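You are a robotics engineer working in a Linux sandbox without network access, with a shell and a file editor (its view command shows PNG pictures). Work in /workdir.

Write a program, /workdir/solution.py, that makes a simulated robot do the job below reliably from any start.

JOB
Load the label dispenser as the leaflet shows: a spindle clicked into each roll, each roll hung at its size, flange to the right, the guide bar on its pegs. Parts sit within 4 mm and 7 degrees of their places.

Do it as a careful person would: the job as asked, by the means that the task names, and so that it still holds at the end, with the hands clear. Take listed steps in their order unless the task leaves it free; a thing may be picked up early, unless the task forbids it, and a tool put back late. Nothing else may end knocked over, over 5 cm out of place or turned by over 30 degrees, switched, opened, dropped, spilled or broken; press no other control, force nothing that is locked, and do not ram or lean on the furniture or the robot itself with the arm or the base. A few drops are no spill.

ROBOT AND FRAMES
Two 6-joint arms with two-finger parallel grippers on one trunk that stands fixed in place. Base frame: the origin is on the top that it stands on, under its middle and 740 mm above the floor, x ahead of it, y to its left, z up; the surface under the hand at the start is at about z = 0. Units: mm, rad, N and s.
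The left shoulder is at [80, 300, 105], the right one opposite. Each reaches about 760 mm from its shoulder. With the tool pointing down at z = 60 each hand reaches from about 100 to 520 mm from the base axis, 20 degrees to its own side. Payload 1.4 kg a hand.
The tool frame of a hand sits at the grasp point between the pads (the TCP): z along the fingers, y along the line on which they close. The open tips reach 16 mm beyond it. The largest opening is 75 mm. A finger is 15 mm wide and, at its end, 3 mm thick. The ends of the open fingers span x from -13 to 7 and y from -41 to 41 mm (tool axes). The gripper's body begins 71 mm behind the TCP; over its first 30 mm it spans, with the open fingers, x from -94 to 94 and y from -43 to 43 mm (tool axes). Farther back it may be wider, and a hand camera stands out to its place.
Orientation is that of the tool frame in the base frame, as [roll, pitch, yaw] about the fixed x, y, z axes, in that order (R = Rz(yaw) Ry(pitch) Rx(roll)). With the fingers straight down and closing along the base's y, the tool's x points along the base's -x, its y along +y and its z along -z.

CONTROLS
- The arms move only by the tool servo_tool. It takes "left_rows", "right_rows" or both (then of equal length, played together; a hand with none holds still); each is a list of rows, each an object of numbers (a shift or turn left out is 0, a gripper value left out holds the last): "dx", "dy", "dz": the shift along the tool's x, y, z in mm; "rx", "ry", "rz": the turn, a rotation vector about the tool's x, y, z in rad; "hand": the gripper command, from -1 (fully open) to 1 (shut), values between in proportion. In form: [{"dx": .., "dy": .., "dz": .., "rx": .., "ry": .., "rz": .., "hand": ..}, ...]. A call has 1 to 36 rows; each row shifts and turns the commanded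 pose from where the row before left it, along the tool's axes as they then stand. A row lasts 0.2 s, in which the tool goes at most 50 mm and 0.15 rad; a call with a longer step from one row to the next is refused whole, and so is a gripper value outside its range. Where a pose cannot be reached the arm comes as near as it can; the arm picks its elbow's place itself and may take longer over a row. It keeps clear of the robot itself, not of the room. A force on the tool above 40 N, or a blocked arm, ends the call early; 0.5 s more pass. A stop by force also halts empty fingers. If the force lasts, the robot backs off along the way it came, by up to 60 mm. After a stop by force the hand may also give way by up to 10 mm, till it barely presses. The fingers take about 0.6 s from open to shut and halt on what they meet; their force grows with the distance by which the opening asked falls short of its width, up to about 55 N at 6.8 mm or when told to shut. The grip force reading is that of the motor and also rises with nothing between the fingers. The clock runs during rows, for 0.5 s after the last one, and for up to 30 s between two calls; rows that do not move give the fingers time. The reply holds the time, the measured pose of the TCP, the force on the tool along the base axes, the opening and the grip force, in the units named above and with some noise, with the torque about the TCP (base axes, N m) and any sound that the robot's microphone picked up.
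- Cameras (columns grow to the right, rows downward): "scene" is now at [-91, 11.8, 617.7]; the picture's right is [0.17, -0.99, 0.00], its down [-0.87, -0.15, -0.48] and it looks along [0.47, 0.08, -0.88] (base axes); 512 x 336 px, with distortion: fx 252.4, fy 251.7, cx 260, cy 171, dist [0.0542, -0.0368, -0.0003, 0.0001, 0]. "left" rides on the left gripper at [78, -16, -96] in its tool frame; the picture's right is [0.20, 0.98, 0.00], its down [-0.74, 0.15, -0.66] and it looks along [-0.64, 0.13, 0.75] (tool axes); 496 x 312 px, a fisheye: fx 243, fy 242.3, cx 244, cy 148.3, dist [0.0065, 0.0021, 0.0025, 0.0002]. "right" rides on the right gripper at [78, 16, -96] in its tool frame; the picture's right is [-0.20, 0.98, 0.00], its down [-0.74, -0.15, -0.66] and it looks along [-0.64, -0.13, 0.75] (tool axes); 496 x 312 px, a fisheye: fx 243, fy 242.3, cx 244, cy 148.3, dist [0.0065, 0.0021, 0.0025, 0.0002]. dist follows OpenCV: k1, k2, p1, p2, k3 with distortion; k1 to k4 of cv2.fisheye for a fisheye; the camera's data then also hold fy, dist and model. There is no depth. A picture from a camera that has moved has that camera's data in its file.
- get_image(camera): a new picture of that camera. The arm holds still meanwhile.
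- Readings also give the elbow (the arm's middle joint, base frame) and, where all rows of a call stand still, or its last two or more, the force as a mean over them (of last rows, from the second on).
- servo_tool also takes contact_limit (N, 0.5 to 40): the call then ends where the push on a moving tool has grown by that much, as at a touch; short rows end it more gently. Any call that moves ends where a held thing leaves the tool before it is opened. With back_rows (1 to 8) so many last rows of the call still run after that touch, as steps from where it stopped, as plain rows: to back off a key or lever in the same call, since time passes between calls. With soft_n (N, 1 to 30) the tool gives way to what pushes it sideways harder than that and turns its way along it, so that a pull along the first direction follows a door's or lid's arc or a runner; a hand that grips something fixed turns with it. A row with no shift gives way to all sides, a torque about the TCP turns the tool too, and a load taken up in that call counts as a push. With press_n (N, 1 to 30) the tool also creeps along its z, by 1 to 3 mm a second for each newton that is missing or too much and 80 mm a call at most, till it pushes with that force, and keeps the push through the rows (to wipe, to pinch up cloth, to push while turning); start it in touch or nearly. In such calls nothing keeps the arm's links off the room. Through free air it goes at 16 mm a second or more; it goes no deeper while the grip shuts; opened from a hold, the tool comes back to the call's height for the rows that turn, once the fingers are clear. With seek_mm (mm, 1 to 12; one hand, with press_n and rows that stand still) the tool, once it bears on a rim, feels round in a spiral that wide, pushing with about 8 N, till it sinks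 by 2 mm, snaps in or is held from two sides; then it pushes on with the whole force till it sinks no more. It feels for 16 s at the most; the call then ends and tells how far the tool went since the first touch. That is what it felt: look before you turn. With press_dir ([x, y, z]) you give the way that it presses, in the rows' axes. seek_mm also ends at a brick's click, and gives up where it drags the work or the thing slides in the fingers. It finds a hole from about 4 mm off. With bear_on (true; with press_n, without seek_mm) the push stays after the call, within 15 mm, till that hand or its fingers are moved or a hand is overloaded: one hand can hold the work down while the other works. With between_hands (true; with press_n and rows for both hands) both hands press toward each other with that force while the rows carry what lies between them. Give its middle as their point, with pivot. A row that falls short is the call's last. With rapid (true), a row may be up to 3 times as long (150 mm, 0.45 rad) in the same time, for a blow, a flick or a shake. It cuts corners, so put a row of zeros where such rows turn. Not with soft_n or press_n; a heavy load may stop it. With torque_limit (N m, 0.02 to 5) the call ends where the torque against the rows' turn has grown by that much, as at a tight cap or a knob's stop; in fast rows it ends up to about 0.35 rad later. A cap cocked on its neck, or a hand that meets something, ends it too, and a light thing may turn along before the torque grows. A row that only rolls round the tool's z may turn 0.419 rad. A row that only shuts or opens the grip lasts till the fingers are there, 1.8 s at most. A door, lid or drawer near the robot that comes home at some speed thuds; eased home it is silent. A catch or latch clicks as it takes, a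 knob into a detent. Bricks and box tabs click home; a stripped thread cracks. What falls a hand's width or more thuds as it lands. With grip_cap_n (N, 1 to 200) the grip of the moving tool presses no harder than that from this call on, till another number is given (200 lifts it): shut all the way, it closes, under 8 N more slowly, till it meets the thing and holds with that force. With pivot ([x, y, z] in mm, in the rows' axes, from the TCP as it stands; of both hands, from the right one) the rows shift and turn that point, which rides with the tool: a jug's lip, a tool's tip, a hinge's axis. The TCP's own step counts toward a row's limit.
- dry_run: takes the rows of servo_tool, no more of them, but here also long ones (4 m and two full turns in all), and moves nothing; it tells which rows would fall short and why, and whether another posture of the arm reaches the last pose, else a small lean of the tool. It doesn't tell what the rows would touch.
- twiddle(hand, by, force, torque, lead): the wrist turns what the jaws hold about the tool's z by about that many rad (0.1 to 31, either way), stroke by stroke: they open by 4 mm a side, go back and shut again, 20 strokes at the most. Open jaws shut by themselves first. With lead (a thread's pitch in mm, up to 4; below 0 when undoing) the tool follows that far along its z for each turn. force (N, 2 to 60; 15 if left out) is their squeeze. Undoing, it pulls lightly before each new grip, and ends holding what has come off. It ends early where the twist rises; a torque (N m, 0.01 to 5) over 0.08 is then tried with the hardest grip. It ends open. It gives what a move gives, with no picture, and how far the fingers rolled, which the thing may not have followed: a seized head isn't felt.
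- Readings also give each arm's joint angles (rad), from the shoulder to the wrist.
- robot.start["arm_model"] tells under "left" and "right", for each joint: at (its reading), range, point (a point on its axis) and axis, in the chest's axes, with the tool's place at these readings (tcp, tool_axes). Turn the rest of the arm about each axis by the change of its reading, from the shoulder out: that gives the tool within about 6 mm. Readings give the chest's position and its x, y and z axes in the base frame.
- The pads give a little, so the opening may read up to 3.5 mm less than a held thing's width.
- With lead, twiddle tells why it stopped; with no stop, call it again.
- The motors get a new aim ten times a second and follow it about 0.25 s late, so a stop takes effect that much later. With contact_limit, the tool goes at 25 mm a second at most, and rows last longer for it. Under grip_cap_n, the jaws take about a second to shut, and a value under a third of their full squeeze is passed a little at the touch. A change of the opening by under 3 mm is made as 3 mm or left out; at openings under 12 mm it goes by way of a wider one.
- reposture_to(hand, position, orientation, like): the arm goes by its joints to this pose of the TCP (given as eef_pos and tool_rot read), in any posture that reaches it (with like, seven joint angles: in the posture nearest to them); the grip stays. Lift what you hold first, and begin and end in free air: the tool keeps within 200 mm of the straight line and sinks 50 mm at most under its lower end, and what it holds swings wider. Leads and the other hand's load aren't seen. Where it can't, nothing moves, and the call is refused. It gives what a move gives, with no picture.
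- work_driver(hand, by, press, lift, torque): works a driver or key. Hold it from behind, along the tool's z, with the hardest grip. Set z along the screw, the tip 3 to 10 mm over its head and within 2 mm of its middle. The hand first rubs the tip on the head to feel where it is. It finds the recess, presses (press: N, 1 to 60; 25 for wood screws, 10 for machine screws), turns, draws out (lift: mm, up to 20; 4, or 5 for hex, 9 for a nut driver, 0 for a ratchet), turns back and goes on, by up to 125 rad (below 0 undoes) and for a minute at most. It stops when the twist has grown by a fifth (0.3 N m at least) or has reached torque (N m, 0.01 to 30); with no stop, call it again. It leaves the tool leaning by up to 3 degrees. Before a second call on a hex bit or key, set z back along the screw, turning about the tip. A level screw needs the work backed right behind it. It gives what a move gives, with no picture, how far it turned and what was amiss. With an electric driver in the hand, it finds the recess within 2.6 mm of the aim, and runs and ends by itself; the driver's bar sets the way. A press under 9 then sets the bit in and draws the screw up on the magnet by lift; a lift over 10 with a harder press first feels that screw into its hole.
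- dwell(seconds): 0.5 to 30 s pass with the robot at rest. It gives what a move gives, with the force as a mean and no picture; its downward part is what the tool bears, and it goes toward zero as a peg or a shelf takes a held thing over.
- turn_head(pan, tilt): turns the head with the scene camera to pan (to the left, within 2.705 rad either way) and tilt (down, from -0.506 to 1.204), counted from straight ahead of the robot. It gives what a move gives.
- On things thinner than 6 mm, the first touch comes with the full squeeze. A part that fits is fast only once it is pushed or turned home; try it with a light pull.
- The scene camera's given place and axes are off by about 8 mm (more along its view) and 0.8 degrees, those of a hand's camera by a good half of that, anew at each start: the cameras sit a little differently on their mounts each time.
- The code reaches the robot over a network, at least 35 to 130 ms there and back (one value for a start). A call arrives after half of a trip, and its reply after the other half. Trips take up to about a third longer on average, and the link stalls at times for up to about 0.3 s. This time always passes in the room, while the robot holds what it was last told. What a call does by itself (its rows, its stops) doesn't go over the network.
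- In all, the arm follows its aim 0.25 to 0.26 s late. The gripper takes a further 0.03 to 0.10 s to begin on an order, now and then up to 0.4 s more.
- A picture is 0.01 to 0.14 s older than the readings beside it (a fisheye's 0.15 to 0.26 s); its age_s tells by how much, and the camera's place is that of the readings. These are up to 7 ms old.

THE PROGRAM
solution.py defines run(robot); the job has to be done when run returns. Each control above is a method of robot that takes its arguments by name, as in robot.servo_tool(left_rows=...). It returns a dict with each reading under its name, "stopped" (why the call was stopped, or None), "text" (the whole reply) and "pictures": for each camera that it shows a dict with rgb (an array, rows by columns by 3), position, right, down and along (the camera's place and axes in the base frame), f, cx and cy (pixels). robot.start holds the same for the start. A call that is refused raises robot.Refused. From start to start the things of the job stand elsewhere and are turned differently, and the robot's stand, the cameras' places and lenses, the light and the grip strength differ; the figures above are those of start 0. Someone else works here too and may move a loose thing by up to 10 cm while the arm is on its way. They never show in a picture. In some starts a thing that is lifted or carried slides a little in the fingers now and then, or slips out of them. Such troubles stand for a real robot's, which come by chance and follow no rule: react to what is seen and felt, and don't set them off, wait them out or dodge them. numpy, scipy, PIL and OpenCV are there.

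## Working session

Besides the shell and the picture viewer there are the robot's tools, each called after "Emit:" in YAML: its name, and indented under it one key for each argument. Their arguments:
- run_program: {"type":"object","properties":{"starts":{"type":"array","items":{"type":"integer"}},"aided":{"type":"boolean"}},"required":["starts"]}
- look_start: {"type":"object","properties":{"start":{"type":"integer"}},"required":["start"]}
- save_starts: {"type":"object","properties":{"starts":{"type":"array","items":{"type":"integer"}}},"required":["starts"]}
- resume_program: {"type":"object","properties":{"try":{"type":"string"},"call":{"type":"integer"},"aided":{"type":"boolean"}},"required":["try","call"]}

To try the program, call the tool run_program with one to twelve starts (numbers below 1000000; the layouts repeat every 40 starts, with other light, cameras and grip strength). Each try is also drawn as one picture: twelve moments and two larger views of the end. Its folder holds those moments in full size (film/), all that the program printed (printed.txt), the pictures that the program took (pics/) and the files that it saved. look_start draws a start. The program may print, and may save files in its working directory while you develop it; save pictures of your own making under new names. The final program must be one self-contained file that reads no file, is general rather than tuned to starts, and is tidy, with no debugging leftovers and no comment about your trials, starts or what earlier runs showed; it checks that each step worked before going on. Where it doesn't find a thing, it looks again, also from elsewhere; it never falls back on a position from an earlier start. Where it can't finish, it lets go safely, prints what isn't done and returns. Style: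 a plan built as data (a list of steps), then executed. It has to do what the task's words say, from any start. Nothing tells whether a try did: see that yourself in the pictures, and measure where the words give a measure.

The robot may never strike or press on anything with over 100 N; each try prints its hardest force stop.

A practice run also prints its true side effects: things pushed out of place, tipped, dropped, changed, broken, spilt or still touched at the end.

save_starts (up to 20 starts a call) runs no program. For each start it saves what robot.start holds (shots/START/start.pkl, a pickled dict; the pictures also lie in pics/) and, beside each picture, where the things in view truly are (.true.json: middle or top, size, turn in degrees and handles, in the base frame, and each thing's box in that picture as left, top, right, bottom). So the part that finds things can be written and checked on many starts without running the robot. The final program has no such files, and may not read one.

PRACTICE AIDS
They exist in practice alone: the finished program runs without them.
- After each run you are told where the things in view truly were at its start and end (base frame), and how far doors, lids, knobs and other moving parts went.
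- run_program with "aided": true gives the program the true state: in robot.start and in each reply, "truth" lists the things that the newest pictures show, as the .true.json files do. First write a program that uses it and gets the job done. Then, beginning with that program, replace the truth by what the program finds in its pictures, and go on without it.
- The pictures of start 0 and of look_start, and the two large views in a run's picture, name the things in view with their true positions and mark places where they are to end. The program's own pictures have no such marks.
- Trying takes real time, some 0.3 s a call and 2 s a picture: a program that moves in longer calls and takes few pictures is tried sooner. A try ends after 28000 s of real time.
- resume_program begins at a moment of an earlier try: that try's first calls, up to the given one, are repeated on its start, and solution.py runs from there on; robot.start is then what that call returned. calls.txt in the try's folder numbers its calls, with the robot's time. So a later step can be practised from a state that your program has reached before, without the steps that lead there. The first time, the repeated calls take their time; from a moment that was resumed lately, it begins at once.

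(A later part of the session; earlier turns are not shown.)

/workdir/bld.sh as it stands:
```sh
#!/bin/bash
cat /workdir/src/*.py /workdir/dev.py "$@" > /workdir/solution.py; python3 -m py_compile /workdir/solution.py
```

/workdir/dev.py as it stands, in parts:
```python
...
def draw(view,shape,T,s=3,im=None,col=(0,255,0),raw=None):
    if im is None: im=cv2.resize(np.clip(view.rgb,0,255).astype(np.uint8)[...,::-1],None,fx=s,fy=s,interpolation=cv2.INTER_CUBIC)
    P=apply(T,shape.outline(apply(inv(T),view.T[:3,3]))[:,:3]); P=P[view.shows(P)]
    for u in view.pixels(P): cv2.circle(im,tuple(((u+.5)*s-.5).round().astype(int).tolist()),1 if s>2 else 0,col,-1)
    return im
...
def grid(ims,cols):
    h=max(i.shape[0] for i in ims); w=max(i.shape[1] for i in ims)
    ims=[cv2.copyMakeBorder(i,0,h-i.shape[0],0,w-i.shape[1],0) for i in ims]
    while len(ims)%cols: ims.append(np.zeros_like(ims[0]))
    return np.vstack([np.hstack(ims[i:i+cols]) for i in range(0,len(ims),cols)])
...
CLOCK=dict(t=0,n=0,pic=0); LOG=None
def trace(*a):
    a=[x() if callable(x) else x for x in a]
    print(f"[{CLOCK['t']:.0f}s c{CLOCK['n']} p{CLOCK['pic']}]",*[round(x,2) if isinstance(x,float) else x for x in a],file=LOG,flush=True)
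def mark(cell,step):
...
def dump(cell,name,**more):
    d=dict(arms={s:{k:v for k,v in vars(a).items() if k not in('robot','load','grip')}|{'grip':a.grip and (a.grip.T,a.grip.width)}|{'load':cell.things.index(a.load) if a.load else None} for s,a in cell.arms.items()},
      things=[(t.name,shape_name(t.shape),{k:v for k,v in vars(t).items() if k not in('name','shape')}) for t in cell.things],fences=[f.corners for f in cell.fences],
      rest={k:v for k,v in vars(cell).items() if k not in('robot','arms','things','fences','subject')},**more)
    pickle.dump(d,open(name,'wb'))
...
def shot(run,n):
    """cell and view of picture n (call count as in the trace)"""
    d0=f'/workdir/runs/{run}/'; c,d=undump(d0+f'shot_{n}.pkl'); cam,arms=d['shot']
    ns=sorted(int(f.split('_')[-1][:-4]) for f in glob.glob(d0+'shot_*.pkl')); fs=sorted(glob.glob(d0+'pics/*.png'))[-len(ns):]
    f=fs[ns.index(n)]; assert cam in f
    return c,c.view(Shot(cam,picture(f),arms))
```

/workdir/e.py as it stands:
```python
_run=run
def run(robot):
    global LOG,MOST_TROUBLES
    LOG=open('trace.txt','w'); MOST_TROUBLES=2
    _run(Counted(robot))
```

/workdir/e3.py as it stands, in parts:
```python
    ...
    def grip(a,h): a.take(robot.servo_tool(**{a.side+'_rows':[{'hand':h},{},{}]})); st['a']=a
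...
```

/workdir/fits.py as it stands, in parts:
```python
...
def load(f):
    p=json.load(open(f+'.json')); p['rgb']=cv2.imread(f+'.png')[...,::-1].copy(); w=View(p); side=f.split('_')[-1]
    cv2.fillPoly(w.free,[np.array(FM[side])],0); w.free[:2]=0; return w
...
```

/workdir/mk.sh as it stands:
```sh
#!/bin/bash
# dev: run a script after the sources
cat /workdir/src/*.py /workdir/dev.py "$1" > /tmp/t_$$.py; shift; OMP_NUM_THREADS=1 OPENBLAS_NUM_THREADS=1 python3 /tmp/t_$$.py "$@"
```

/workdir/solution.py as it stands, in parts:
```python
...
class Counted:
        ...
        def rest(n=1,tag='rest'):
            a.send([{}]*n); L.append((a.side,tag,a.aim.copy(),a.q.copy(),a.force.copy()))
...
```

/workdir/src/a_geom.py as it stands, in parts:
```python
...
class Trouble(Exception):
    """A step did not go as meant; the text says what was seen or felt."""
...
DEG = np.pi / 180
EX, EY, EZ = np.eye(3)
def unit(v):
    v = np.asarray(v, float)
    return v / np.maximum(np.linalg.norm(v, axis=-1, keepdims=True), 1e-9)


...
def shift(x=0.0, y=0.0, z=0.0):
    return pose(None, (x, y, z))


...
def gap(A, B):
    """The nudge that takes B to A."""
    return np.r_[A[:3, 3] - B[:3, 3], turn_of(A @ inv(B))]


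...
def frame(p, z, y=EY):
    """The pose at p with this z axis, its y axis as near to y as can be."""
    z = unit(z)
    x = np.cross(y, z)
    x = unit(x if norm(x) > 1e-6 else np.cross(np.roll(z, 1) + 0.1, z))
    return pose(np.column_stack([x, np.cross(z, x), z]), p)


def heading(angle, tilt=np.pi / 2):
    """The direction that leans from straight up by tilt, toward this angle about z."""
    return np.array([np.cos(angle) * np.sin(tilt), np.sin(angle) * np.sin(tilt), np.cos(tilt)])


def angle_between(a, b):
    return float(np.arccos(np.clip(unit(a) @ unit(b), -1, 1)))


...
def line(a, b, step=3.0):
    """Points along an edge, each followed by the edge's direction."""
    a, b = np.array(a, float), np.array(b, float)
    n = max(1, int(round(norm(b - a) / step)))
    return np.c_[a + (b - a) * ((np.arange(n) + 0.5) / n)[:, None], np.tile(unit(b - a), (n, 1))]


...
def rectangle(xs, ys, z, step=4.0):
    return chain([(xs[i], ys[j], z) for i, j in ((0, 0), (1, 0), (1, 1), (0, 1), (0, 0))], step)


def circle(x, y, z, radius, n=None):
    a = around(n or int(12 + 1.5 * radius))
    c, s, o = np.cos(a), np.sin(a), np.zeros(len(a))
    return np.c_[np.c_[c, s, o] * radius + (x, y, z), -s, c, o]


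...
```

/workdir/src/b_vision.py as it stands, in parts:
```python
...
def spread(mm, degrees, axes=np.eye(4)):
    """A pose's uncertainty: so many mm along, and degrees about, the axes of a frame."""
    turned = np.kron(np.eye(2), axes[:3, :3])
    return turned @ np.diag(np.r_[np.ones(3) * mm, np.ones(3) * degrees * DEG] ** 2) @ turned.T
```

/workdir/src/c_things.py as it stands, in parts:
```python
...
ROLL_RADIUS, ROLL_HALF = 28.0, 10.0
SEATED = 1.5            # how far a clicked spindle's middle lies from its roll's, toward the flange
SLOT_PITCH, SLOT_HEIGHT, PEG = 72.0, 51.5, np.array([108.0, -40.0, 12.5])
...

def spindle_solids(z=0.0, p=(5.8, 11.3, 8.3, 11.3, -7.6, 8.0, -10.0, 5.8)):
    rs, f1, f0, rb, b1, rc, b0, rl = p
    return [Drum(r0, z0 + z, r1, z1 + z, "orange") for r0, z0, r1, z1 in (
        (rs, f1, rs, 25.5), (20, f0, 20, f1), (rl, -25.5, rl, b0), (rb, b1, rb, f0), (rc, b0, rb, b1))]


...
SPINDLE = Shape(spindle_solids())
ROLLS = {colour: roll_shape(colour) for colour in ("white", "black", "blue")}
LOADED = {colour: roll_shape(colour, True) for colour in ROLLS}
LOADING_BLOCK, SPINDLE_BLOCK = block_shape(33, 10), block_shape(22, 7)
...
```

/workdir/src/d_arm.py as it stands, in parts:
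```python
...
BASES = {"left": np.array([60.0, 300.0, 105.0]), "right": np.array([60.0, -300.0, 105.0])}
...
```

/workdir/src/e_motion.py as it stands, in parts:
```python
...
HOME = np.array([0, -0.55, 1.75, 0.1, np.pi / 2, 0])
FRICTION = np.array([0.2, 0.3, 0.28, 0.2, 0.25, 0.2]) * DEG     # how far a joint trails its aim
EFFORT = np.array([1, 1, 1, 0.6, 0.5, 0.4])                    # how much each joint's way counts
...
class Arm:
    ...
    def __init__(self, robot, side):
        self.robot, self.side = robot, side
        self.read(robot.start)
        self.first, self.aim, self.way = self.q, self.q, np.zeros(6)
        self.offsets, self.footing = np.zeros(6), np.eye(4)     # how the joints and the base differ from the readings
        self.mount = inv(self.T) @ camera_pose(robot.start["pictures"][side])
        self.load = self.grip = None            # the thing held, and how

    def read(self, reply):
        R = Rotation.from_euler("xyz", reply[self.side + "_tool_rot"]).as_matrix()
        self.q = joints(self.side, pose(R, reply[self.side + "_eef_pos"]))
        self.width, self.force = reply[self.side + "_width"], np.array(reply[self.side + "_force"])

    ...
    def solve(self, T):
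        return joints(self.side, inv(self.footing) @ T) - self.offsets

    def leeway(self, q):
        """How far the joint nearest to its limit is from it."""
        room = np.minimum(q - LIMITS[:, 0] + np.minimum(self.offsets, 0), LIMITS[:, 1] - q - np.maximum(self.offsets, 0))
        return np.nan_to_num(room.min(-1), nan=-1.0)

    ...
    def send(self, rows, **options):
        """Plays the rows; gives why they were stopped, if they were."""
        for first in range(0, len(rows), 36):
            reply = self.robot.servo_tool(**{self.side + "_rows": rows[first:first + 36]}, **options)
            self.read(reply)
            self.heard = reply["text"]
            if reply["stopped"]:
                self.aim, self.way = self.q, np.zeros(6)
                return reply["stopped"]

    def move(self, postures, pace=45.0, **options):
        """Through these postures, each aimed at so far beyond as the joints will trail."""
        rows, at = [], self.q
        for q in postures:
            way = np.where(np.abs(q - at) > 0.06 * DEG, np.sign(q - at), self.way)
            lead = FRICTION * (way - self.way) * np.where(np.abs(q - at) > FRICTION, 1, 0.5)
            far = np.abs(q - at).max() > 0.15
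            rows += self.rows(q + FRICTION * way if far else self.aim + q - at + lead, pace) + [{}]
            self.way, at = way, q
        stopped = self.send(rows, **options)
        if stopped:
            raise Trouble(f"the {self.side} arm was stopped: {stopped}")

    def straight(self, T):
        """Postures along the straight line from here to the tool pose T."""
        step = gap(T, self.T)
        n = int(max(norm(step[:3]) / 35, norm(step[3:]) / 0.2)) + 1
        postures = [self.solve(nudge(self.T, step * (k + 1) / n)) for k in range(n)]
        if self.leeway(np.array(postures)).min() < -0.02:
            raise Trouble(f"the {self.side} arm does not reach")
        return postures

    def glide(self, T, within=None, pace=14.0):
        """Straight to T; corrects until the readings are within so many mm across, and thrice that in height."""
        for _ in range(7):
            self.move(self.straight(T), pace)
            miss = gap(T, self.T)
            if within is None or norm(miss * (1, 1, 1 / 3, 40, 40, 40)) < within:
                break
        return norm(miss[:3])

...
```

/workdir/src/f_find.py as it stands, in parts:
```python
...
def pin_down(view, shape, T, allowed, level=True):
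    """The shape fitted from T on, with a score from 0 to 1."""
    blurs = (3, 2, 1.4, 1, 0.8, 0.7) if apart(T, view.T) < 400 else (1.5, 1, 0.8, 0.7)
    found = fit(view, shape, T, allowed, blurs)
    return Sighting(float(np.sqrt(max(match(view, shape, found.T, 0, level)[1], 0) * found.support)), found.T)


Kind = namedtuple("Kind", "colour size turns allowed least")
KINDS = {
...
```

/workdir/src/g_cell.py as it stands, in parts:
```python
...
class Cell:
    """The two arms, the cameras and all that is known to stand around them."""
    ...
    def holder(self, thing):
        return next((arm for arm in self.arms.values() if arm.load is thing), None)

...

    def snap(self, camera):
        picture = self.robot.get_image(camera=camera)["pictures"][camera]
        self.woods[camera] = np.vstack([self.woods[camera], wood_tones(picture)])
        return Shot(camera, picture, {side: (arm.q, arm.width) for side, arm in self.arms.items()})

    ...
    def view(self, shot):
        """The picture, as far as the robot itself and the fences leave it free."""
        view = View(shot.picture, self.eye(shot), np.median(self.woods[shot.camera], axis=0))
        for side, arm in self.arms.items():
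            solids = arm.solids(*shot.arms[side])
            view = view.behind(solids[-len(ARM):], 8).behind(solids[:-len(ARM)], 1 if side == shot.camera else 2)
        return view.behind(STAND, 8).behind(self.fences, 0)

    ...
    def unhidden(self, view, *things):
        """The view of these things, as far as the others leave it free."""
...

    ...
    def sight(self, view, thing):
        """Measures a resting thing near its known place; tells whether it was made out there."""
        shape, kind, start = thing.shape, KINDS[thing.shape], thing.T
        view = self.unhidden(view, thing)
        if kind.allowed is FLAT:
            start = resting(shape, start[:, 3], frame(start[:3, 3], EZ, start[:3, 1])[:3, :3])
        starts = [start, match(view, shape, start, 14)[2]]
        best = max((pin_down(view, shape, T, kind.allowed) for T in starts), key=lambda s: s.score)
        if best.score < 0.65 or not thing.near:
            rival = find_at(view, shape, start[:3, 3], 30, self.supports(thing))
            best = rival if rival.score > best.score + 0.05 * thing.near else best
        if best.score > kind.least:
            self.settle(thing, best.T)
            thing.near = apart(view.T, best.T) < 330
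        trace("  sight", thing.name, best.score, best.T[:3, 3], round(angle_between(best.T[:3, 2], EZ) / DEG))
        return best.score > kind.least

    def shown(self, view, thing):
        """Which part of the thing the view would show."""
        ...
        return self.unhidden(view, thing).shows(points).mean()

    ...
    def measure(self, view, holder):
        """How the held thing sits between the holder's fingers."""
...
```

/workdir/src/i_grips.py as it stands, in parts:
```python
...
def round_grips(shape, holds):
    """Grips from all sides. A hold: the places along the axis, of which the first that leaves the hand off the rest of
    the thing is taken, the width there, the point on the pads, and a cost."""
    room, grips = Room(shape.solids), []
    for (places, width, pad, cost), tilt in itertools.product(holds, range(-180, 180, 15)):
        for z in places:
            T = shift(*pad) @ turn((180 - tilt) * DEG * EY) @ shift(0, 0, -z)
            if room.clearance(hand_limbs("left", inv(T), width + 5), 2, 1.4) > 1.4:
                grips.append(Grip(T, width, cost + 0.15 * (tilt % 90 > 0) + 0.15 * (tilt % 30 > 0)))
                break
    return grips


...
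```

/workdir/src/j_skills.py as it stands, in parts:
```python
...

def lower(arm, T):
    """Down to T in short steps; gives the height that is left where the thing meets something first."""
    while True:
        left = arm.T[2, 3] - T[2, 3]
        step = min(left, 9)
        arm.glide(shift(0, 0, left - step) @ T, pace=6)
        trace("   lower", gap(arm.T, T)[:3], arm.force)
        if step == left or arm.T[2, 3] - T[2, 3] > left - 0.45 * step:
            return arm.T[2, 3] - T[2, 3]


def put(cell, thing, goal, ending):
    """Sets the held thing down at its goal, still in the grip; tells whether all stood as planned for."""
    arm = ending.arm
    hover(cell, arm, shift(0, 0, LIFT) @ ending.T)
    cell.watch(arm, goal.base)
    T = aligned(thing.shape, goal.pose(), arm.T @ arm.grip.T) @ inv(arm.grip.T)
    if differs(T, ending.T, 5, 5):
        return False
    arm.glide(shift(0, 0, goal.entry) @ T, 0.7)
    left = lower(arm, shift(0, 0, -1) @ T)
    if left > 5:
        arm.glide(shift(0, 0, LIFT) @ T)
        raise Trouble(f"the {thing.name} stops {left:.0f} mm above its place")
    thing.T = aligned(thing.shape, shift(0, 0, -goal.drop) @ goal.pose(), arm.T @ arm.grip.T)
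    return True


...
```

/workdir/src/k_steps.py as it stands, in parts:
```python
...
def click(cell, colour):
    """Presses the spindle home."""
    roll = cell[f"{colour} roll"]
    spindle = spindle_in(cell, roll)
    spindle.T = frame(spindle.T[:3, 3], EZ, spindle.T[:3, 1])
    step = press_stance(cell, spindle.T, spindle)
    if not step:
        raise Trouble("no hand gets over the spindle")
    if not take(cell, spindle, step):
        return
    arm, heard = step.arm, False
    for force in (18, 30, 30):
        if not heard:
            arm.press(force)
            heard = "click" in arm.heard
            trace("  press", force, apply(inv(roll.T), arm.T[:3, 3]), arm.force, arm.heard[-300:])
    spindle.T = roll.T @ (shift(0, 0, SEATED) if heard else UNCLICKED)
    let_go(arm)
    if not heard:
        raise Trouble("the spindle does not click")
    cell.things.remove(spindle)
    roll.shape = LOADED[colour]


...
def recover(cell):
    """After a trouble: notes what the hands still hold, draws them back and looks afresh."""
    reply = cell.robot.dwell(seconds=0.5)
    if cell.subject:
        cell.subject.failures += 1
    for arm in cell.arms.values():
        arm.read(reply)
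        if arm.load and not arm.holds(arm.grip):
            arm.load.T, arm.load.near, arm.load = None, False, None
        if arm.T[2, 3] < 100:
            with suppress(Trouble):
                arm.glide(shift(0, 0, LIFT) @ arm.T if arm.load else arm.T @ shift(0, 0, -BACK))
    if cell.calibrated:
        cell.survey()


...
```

View /workdir/v/a.png

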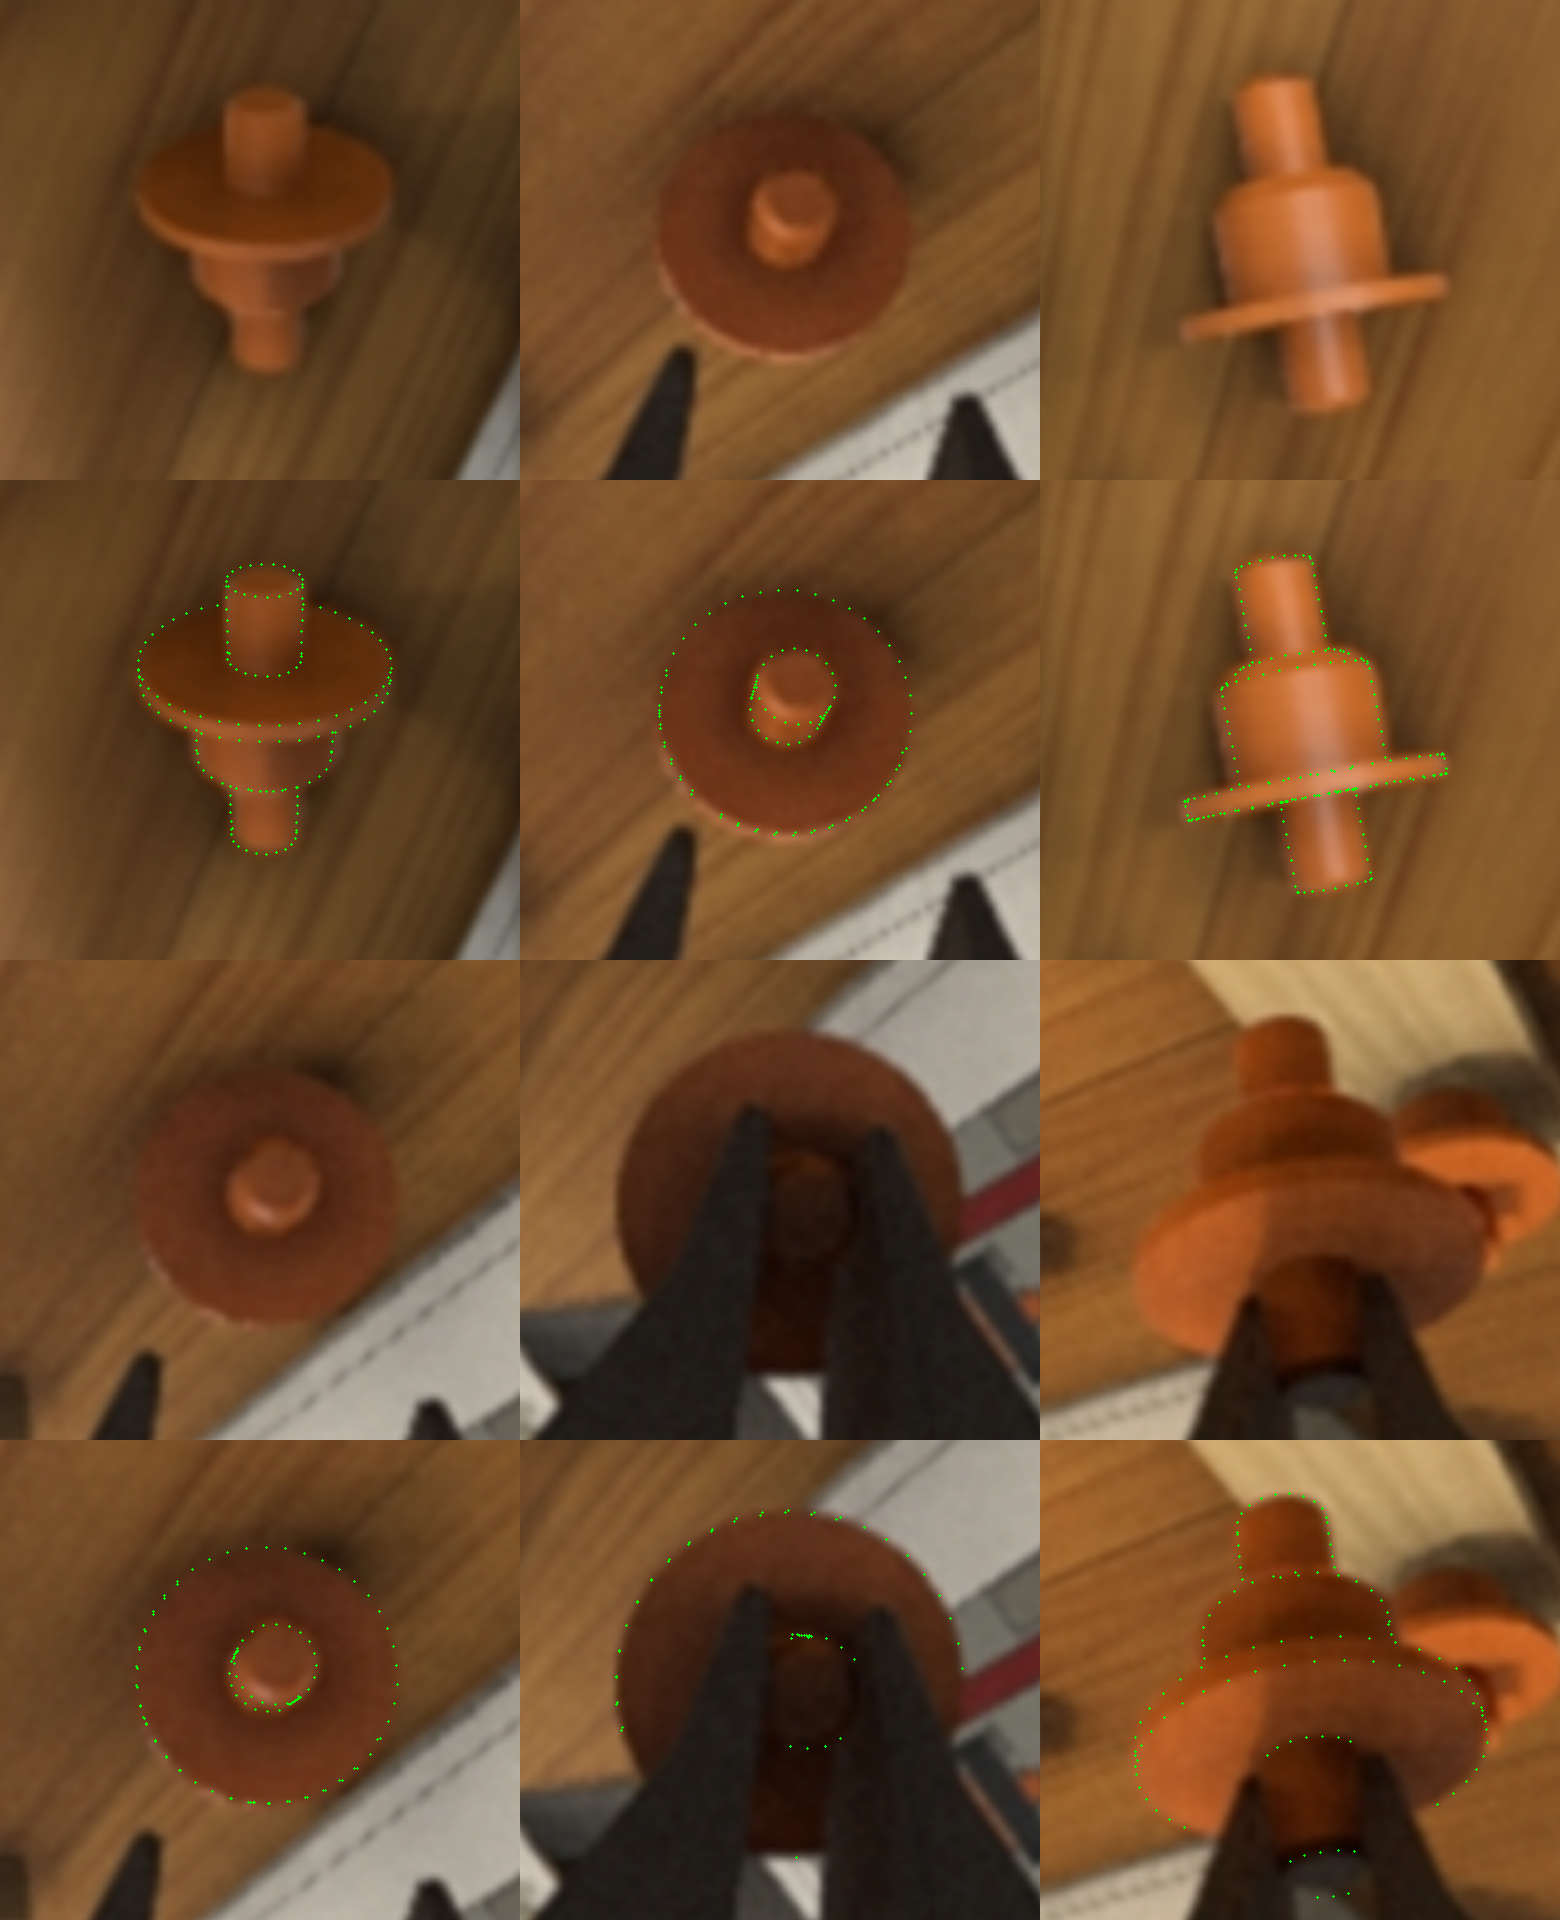

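```bash
cd /workdir; cat >> dev.py <<'E'
def plot(ys,lim,w=260,h=170):
    im=np.full((h,w,3),255,np.uint8)
    for g in (-.5,0,.5): y=int(h/2-g*h/2); cv2.line(im,(0,y),(w,y),(200,200,200),1)
    for y,col in zip(ys,((200,0,0),(0,0,0),(0,0,220))):
        P=np.c_[np.linspace(4,w-4,len(y)),h/2-np.clip(np.array(y)/lim,-1,1)*h/2].astype(np.int32); cv2.polylines(im,[P],False,col,1,cv2.LINE_AA)
        if col[0]:
            for p in P: cv2.circle(im,tuple(p.tolist()),2,col,-1)
    cv2.rectangle(im,(0,0),(w-1,h-1),(0,0,0)); return im
E
cat > t.py <<'E'
ims=[]
for r,(run,side) in enumerate(itertools.product(('012_start3','012_start12'),('left','right'))):
    L=[l for l in pickle.load(open(f'runs/{run}/L.pkl','rb')) if l[0]==side]
    A=np.array([l[2] for l in L])/DEG; Q=np.array([l[3] for l in L])/DEG
    for j in range(6): ims.append(plot([A[:,j]-Q[:,j],(A[:,j]-A[0,j])/4],1))
cv2.imwrite('v/b.png',grid(ims,6))
E
./mk.sh t.py
```

```text
(no output)
```

View /workdir/v/b.png

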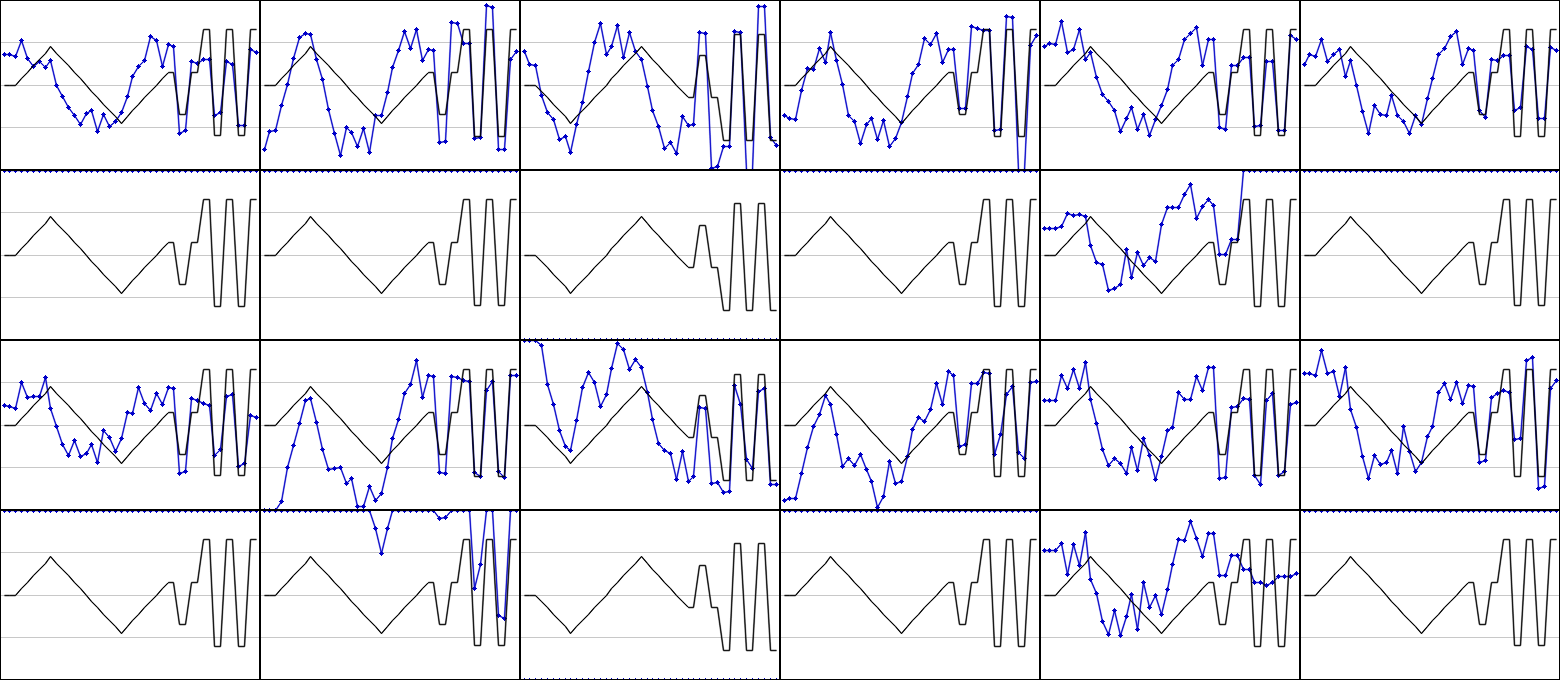

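```bash
cd /workdir; cat > ed.py <<'E'
def sub(f,a,b,n=1):
    f=f if '.' in f else [x for x in __import__('glob').glob('/workdir/src/*.py') if x.split('/')[-1][0]==f][0]
    s=open(f).read(); assert a in s,(f,a); open(f,'w').write(s.replace(a,b) if n==0 else s.replace(a,b,n))
def cut(f,a,b,new):
    f=f if '.' in f else [x for x in __import__('glob').glob('/workdir/src/*.py') if x.split('/')[-1][0]==f][0]
    s=open(f).read(); i=s.index(a); j=s.index(b,i) if b else len(s); open(f,'w').write(s[:i]+new+s[j:])
E
python3 - <<'E'
from ed import *
sub('e',"FRICTION = np.array([0.2, 0.3, 0.28, 0.2, 0.25, 0.2]) * DEG     # how far a joint trails its aim","FRICTION = np.array([0.27, 0.55, 0.6, 0.5, 0.42, 0.42]) * DEG     # how far a joint trails its aim")
sub('e',"        self.first, self.aim, self.way = self.q, self.q, np.zeros(6)\n","        self.first, self.aim, self.friction, self.sag = self.q, self.q, FRICTION, np.zeros(6)\n")
sub('e',"self.aim, self.way = self.q, np.zeros(6)","self.aim = self.q",0)
cut('e','    def move(self','    def straight','''    def move(self, postures, pace=45.0, free=True):
        """Through these postures, each aimed at so far beyond as the joints will trail; free: if nothing is touched."""
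        rows, at, lag = [], self.q, self.aim - self.q - self.sag
        for q in postures:
            step, way = np.abs(q - at), np.sign(q - at)
            most = self.friction + (0.8 * DEG if step.max() < 0.1 else 0)
            lag = np.where(step > 0.05 * DEG, way * np.clip(way * lag, 0.8 * self.friction, most), lag)
            rows += self.rows(q + lag + self.sag, pace)
            at = q
        stopped = self.send(rows + [{}])
        if stopped:
            raise Trouble(f"the {self.side} arm was stopped: {stopped}")
        if free:
            surprise = np.clip(self.aim - self.q - self.sag - way * self.friction, -0.5 * DEG, 0.5 * DEG) * (step > DEG)
            self.sag, self.friction = self.sag + 0.2 * surprise, self.friction + 0.08 * way * surprise

''')
E
cat > e7.py <<'E'
def run(robot):
    c=Cell(robot); L=[]; g=np.random.default_rng(1)
    for a in c.arms.values():
        s=1 if a.side=='left' else -1
        for k in range(6):
            while True:
                T=frame((g.uniform(220,400),s*g.uniform(100,300),120),unit((g.uniform(-.4,.6),g.uniform(-.6,.6),-1)),heading(g.uniform(0,6.3)))
                if a.leeway(a.solve(np.array([T,shift(0,0,60)@T]))).min()>.1: break
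            a.move([a.solve(shift(0,0,60)@T)]); E=[gap(a.T,shift(0,0,60)@T)]
            for h in (40,40,40,40,32,24,16,8,0):
                a.move(a.straight(shift(0,0,h)@T),10); E.append(gap(a.T,shift(0,0,h)@T))
            L.append(E); a.move([a.solve(shift(0,0,80)@T)])
        pickle.dump((L,a.friction,a.sag),open(a.side+'.pkl','wb')); L=[]
        a.move([HOME])
E
./bld.sh e7.py
```

```text
(no output)
```

Emit:
run_program:
  starts: [3,21]

```text
start 3: the program ran to its end; ended at 204 s after 135 calls; force stops 0; side effects: none; picture: runs/013_start3/film.png
truly, at the start (base frame, mm): dispenser base middle [332.0, -29.0, 32.0], turned -94.0 degrees; label roll middle [204.0, 304.0, 10.0], turned 104.0 degrees; label roll middle [286.0, 243.0, 25.0], turned 80.0 degrees; label roll middle [128.0, 196.0, 28.0], turned -114.0 degrees; guide bar middle [172.0, -63.0, 6.0], turned 106.0 degrees; roll spindle middle [183.0, -247.0, 28.0], turned 90.0 degrees; roll spindle middle [263.0, -247.0, 28.0], turned 90.0 degrees; roll spindle middle [343.0, -247.0, 28.0], turned 90.0 degrees; cone holder middle [350.0, -372.0, 21.0], turned -90.0 degrees; spindle block middle [263.0, -247.0, 9.0], turned -90.0 degrees; cone holder middle [265.0, -372.0, 21.0], turned -90.0 degrees; cone dish middle [349.0, -455.0, 6.0], turned -90.0 degrees; loading block middle [235.0, 199.0, 9.0], turned -85.0 degrees; cone dish middle [257.0, -455.0, 6.0], turned -90.0 degrees; cone holder middle [180.0, -372.0, 21.0], turned -90.0 degrees; thread stand leaflet middle [534.0, -550.0, 133.0], turned -90.0 degrees
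truly, at the end (base frame, mm): dispenser base middle [332.0, -29.0, 32.0], turned -94.0 degrees; label roll middle [204.0, 304.0, 10.0], turned 104.0 degrees; label roll middle [286.0, 243.0, 25.0], turned 80.0 degrees; label roll middle [128.0, 196.0, 28.0], turned -114.0 degrees; guide bar middle [172.0, -63.0, 6.0], turned 106.0 degrees; roll spindle middle [183.0, -247.0, 28.0], turned 90.0 degrees; roll spindle middle [263.0, -247.0, 28.0], turned 90.0 degrees; roll spindle middle [343.0, -247.0, 28.0], turned 90.0 degrees

start 21: the program ran to its end; ended at 207 s after 135 calls; force stops 0; side effects: none; picture: runs/013_start21/film.png
truly, at the start (base frame, mm): dispenser base middle [312.0, 43.0, 32.0], turned -125.0 degrees; label roll middle [238.0, 288.0, 28.0], turned -101.0 degrees; label roll middle [316.0, 273.0, 28.0], turned -51.0 degrees; label roll middle [159.0, 302.0, 28.0], turned -1.0 degrees; guide bar middle [142.0, 93.0, 6.0], turned -82.0 degrees; roll spindle middle [130.0, -210.0, 15.0], turned -159.0 degrees; roll spindle middle [235.0, -229.0, 15.0], turned -133.0 degrees; roll spindle middle [368.0, -257.0, 15.0], turned 174.0 degrees; cone holder middle [400.0, -322.0, 21.0], turned -90.0 degrees; cone holder middle [315.0, -322.0, 21.0], turned -90.0 degrees; cone dish middle [399.0, -405.0, 6.0], turned -90.0 degrees; cone dish middle [307.0, -405.0, 6.0], turned -90.0 degrees; loading block middle [238.0, 288.0, 9.0], turned -101.0 degrees; cone holder middle [230.0, -322.0, 21.0], turned -90.0 degrees; spindle block middle [310.0, -150.0, 9.0], turned -90.0 degrees; cone dish middle [215.0, -405.0, 6.0], turned -90.0 degrees
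truly, at the end (base frame, mm): dispenser base middle [312.0, 43.0, 32.0], turned -125.0 degrees; label roll middle [238.0, 288.0, 28.0], turned -101.0 degrees; label roll middle [316.0, 273.0, 28.0], turned -51.0 degrees; label roll middle [159.0, 302.0, 28.0], turned -1.0 degrees; guide bar middle [142.0, 93.0, 6.0], turned -82.0 degrees; roll spindle middle [130.0, -210.0, 15.0], turned -159.0 degrees; roll spindle middle [235.0, -229.0, 15.0], turned -133.0 degrees; roll spindle middle [368.0, -257.0, 15.0], turned 174.0 degrees
```

```bash
cd /workdir; cat > t.py <<'E'
for run in sys.argv[1:]:
  for s in BASES:
    L,F,G=pickle.load(open(f'runs/{run}/{s}.pkl','rb')); L=np.array(L)
    print(run,s,F/DEG,G/DEG)
    print(' xy ',np.sqrt((L[...,:2]**2).sum(-1).mean(0))); print(' z  ',np.sqrt((L[...,2]**2).mean(0))); print(' deg',np.sqrt((L[...,3:]**2).sum(-1).mean(0))/DEG)
E
./mk.sh t.py 013_start3 013_start21
```

```text
013_start3 left [0.27 0.49 0.49 0.43 0.38 0.4 ] [-0.01 -0.01 -0.36  0.1   0.03  0.09]
 xy  [1.56 1.39 0.93 0.76 0.59 0.67 0.82 0.87 0.92 0.83]
 z   [1.18 1.39 1.3  0.74 1.12 0.64 1.31 0.76 1.43 0.94]
 deg [0.37 0.36 0.31 0.25 0.24 0.29 0.34 0.36 0.27 0.35]
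013_start3 right [0.24 0.49 0.52 0.39 0.39 0.43] [-0.1  -0.13  0.06  0.1  -0.04 -0.14]
 xy  [0.85 0.95 1.07 0.83 0.9  0.96 0.7  1.27 1.02 1.  ]
 z   [1.11 1.14 0.45 1.47 0.57 1.2  0.64 1.26 0.57 0.53]
 deg [0.31 0.3  0.32 0.4  0.29 0.34 0.35 0.31 0.27 0.32]
013_start21 left [0.22 0.53 0.58 0.47 0.42 0.41] [-0.01  0.03 -0.32  0.14 -0.03 -0.03]
 xy  [1.15 1.11 0.77 0.73 1.34 0.83 0.78 0.79 1.19 0.86]
 z   [2.09 0.58 1.07 0.77 0.6  1.29 1.11 0.92 1.   1.25]
 deg [0.38 0.31 0.31 0.22 0.32 0.28 0.27 0.25 0.29 0.23]
013_start21 right [0.22 0.5  0.64 0.62 0.46 0.43] [ 0.03 -0.11  0.03 -0.17  0.01  0.13]
 xy  [1.66 0.93 0.88 0.99 0.84 0.7  0.72 0.84 1.15 0.76]
 z   [0.98 0.98 0.69 0.64 0.71 1.35 0.8  0.73 1.32 1.32]
 deg [0.41 0.31 0.28 0.33 0.32 0.33 0.2  0.32 0.33 0.35]
```

```bash
cd /workdir; cat > t.py <<'E'
ims=[]
for run,n in (('011_start3',59),('011_start3',45)):
    c,v=shot(run,n); b=c['loading block']; c.sight(v,b); u=c.unhidden(v,b)
    im=draw(u,LOADING_BLOCK,b.T,2.4)
    for k in ROLLS:
        r=c[k+' roll']; a=c.holder(r)
        if a: c.measure(v,a); draw(c.unhidden(v,r),r.shape,a.T@a.grip.T,2.4,im,(0,0,255))
        elif c.shown(v,r)>.5: c.sight(v,r); draw(c.unhidden(v,r),r.shape,r.T,2.4,im,(0,0,255))
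    ims.append(im)
cv2.imwrite('v/a.png',np.vstack(ims))
E
./mk.sh t.py
```

```text
[0s c0 p0]   sight loading block 0.92 [231.65 200.1   -0.12] 0
[0s c0 p0]   in hand 0.77 [-0.05  0.07  0.09 -0.06  0.42 -0.  ]
[0s c0 p0]   sight loading block 0.89 [233.9  199.7    1.06] 0
[0s c0 p0]   sight white roll 0.86 [202.85 303.89  14.81] 1
[0s c0 p0]   sight black roll 0.76 [284.58 244.33  26.62] 40
```

View /workdir/v/a.png

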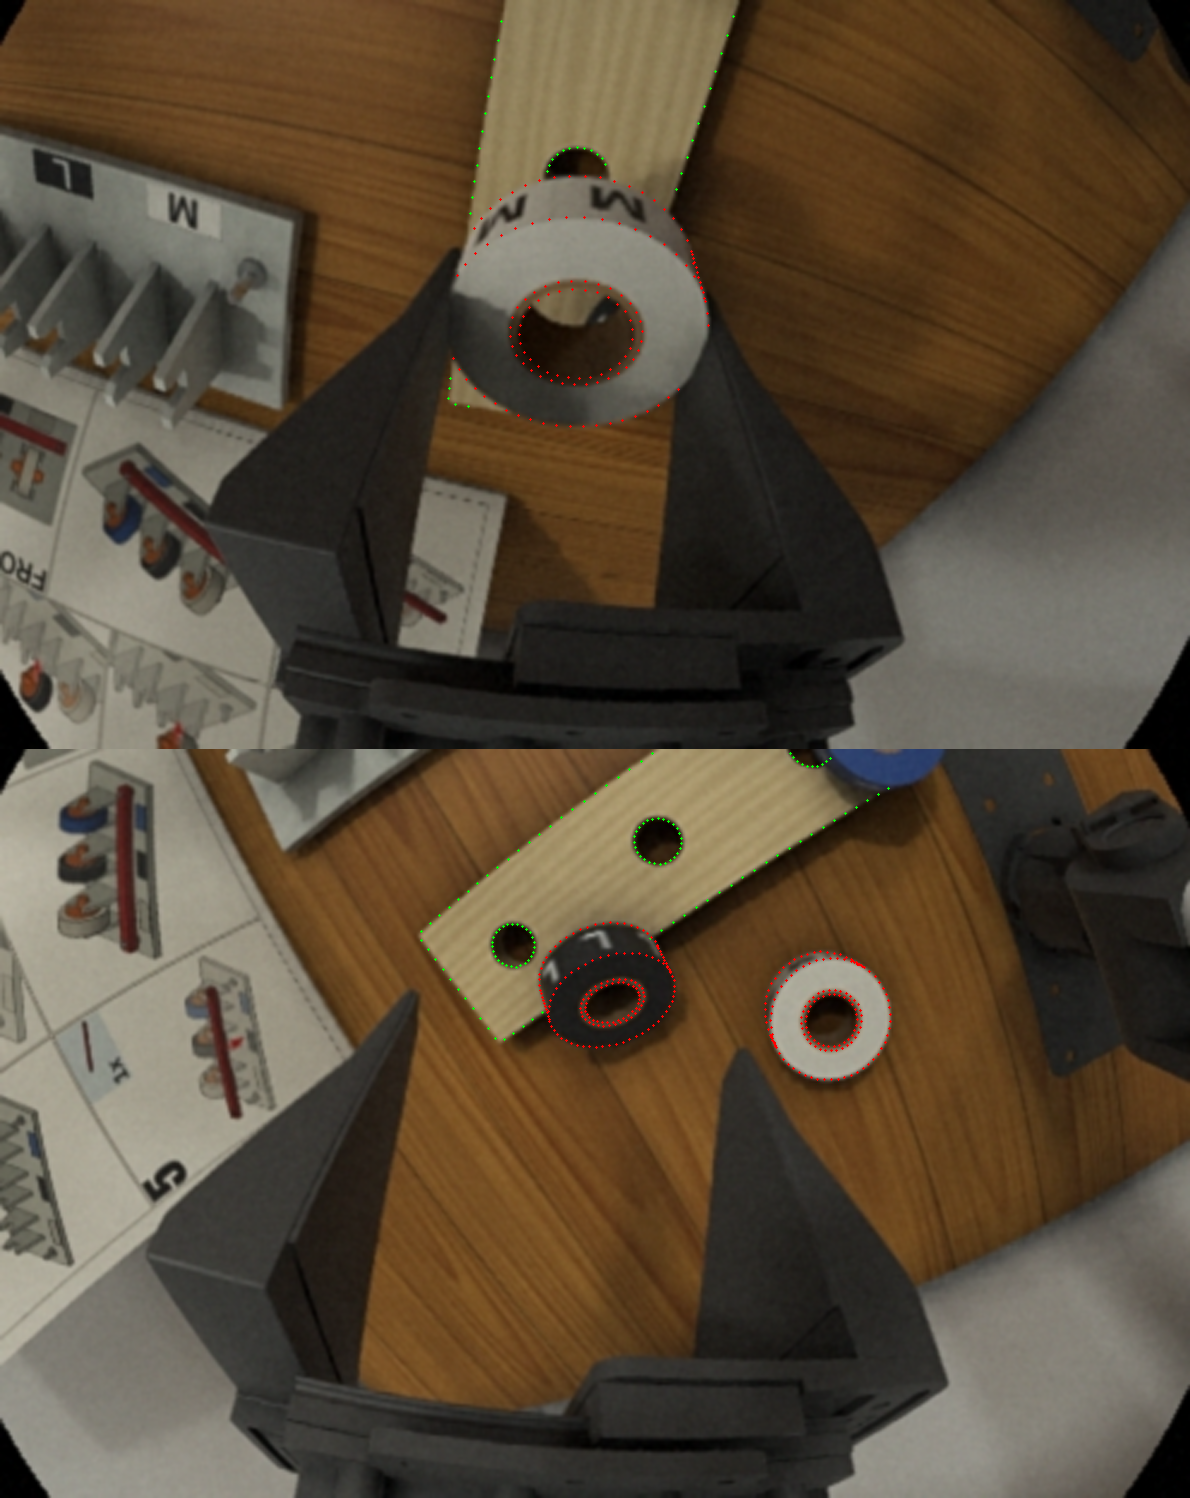

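```bash
cd /workdir; python3 - <<'E'
from ed import *
sub('e','''pace=45.0, free=True):
        """Through these postures, each aimed at so far beyond as the joints will trail; free: if nothing is touched."""''','''pace=45.0):
        """Through these postures, each aimed at so far beyond as the joints will trail; learns how far they did."""''')
sub('e','''        if free:
            surprise = np.clip(self.aim - self.q - self.sag - way * self.friction, -0.5 * DEG, 0.5 * DEG) * (step > DEG)
            self.sag, self.friction = self.sag + 0.2 * surprise, self.friction + 0.08 * way * surprise
''','''        surprise = np.clip(self.aim - self.q - self.sag - way * self.friction, -0.4 * DEG, 0.4 * DEG) * (step > 2 * DEG)
        self.sag, self.friction = self.sag + 0.15 * surprise, self.friction + 0.06 * way * surprise
''')
sub('e',"for _ in range(7):","for _ in range(9):")
sub('g','''    def snap(self, camera):
''','''    def rest(self):
        reply = self.robot.dwell(seconds=0.6)
        for arm in self.arms.values():
            arm.read(reply)

    def snap(self, camera):
        self.rest()
''')
sub('k','''    reply = cell.robot.dwell(seconds=0.5)
''','''    cell.rest()
''')
sub('k','''        arm.read(reply)
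''','')
cut('j','def lower(','def put(','''def lower(arm, T):
    """Down to T in short steps; gives the height that is left where the thing meets something first."""
    left, stalls = arm.T[2, 3] - T[2, 3], 0
    while left > 0.8 and stalls < 2:
        arm.glide(shift(0, 0, max(left - 8, -0.5)) @ T, pace=6)
        before, left = left, arm.T[2, 3] - T[2, 3]
        stalls = stalls + 1 if before - left < 0.25 * min(before, 8) else 0
        trace("   lower", gap(arm.T, T)[:3], arm.force)
    return left


''')
sub('k','heard = "click" in arm.heard','heard = any(word in arm.heard for word in ("snap", "click"))')
sub('k',', arm.force, arm.heard[-300:])',', arm.force)')
sub('c','SEATED = 1.5 ','SEATED = 2.0 ')
sub('c','p=(5.8, 11.3, 8.3, 11.3, -7.6, 8.0, -10.0, 5.8)','p=(5.8, 11.0, 8.2, 11.8, -7.6, 9.0, -10.0, 5.8)')
# resting states
sub('f','''Kind = namedtuple("Kind", "colour size turns allowed least")''','''RESTS = {SPINDLE: [(67, 14.7), (0, 28), (0, 30)], **{shape: [(0, 10), (0, 28), (90, 28)] for shape in ROLLS.values()},
         **{shape: [(0, 28), (90, SLOT_HEIGHT), (90, 28)] for shape in LOADED.values()}}     # tilt in degrees, height


def steadied(view, shape, sighting):
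    """The sighting, held to a known way of resting if that suits the picture as well."""
    eye, place, axis = view.T[:3, 3], sighting.T[:3, 3], sighting.T[:3, 2]
    for tilt, height in sorted(RESTS.get(shape, ()), key=lambda rest: abs(rest[1] - place[2])):
        if abs(angle_between(axis, EZ) / DEG - tilt) < 17 and abs(place[2] - height) < 8:
            way = np.arctan2(axis[1], axis[0])
            T = frame(place + (place - eye) * (height - place[2]) / (place[2] - eye[2]), heading(way, tilt * DEG))
            held = pin_down(view, shape, T, spread((6, 6, 1), (0.7, 0.7, 8)))
            if held.score > sighting.score - 0.06:
                return held
    return sighting


Kind = namedtuple("Kind", "colour size turns allowed least")''')
sub('g',"        if best.score > kind.least:\n            self.settle","        if best.score > kind.least:\n            best = steadied(view, shape, best)\n            self.settle")
sub('i',"cost + 0.15 * (tilt % 90 > 0) + 0.15 * (tilt % 30 > 0)))","cost + 0.15 * (tilt % 90 > 0) + 0.15 * (tilt % 30 > 0) + 0.8 * end_on))")
sub('i',"        for z in places:\n","        end_on = shape is SPINDLE and 10 < tilt % 180 < 65      # the hand's camera looks along the axis\n        for z in places:\n")
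sub('g','''        trace("  sight", thing.name''','''        trace(*[] if 'cone' in thing.name else ["  sight"], thing.name''')
sub('dev.py',"    print(f\"[{CLOCK","    if 'cone' in str(a[0]): return\n    print(f\"[{CLOCK")
E
./bld.sh e.py
```

```text
(no output)
```

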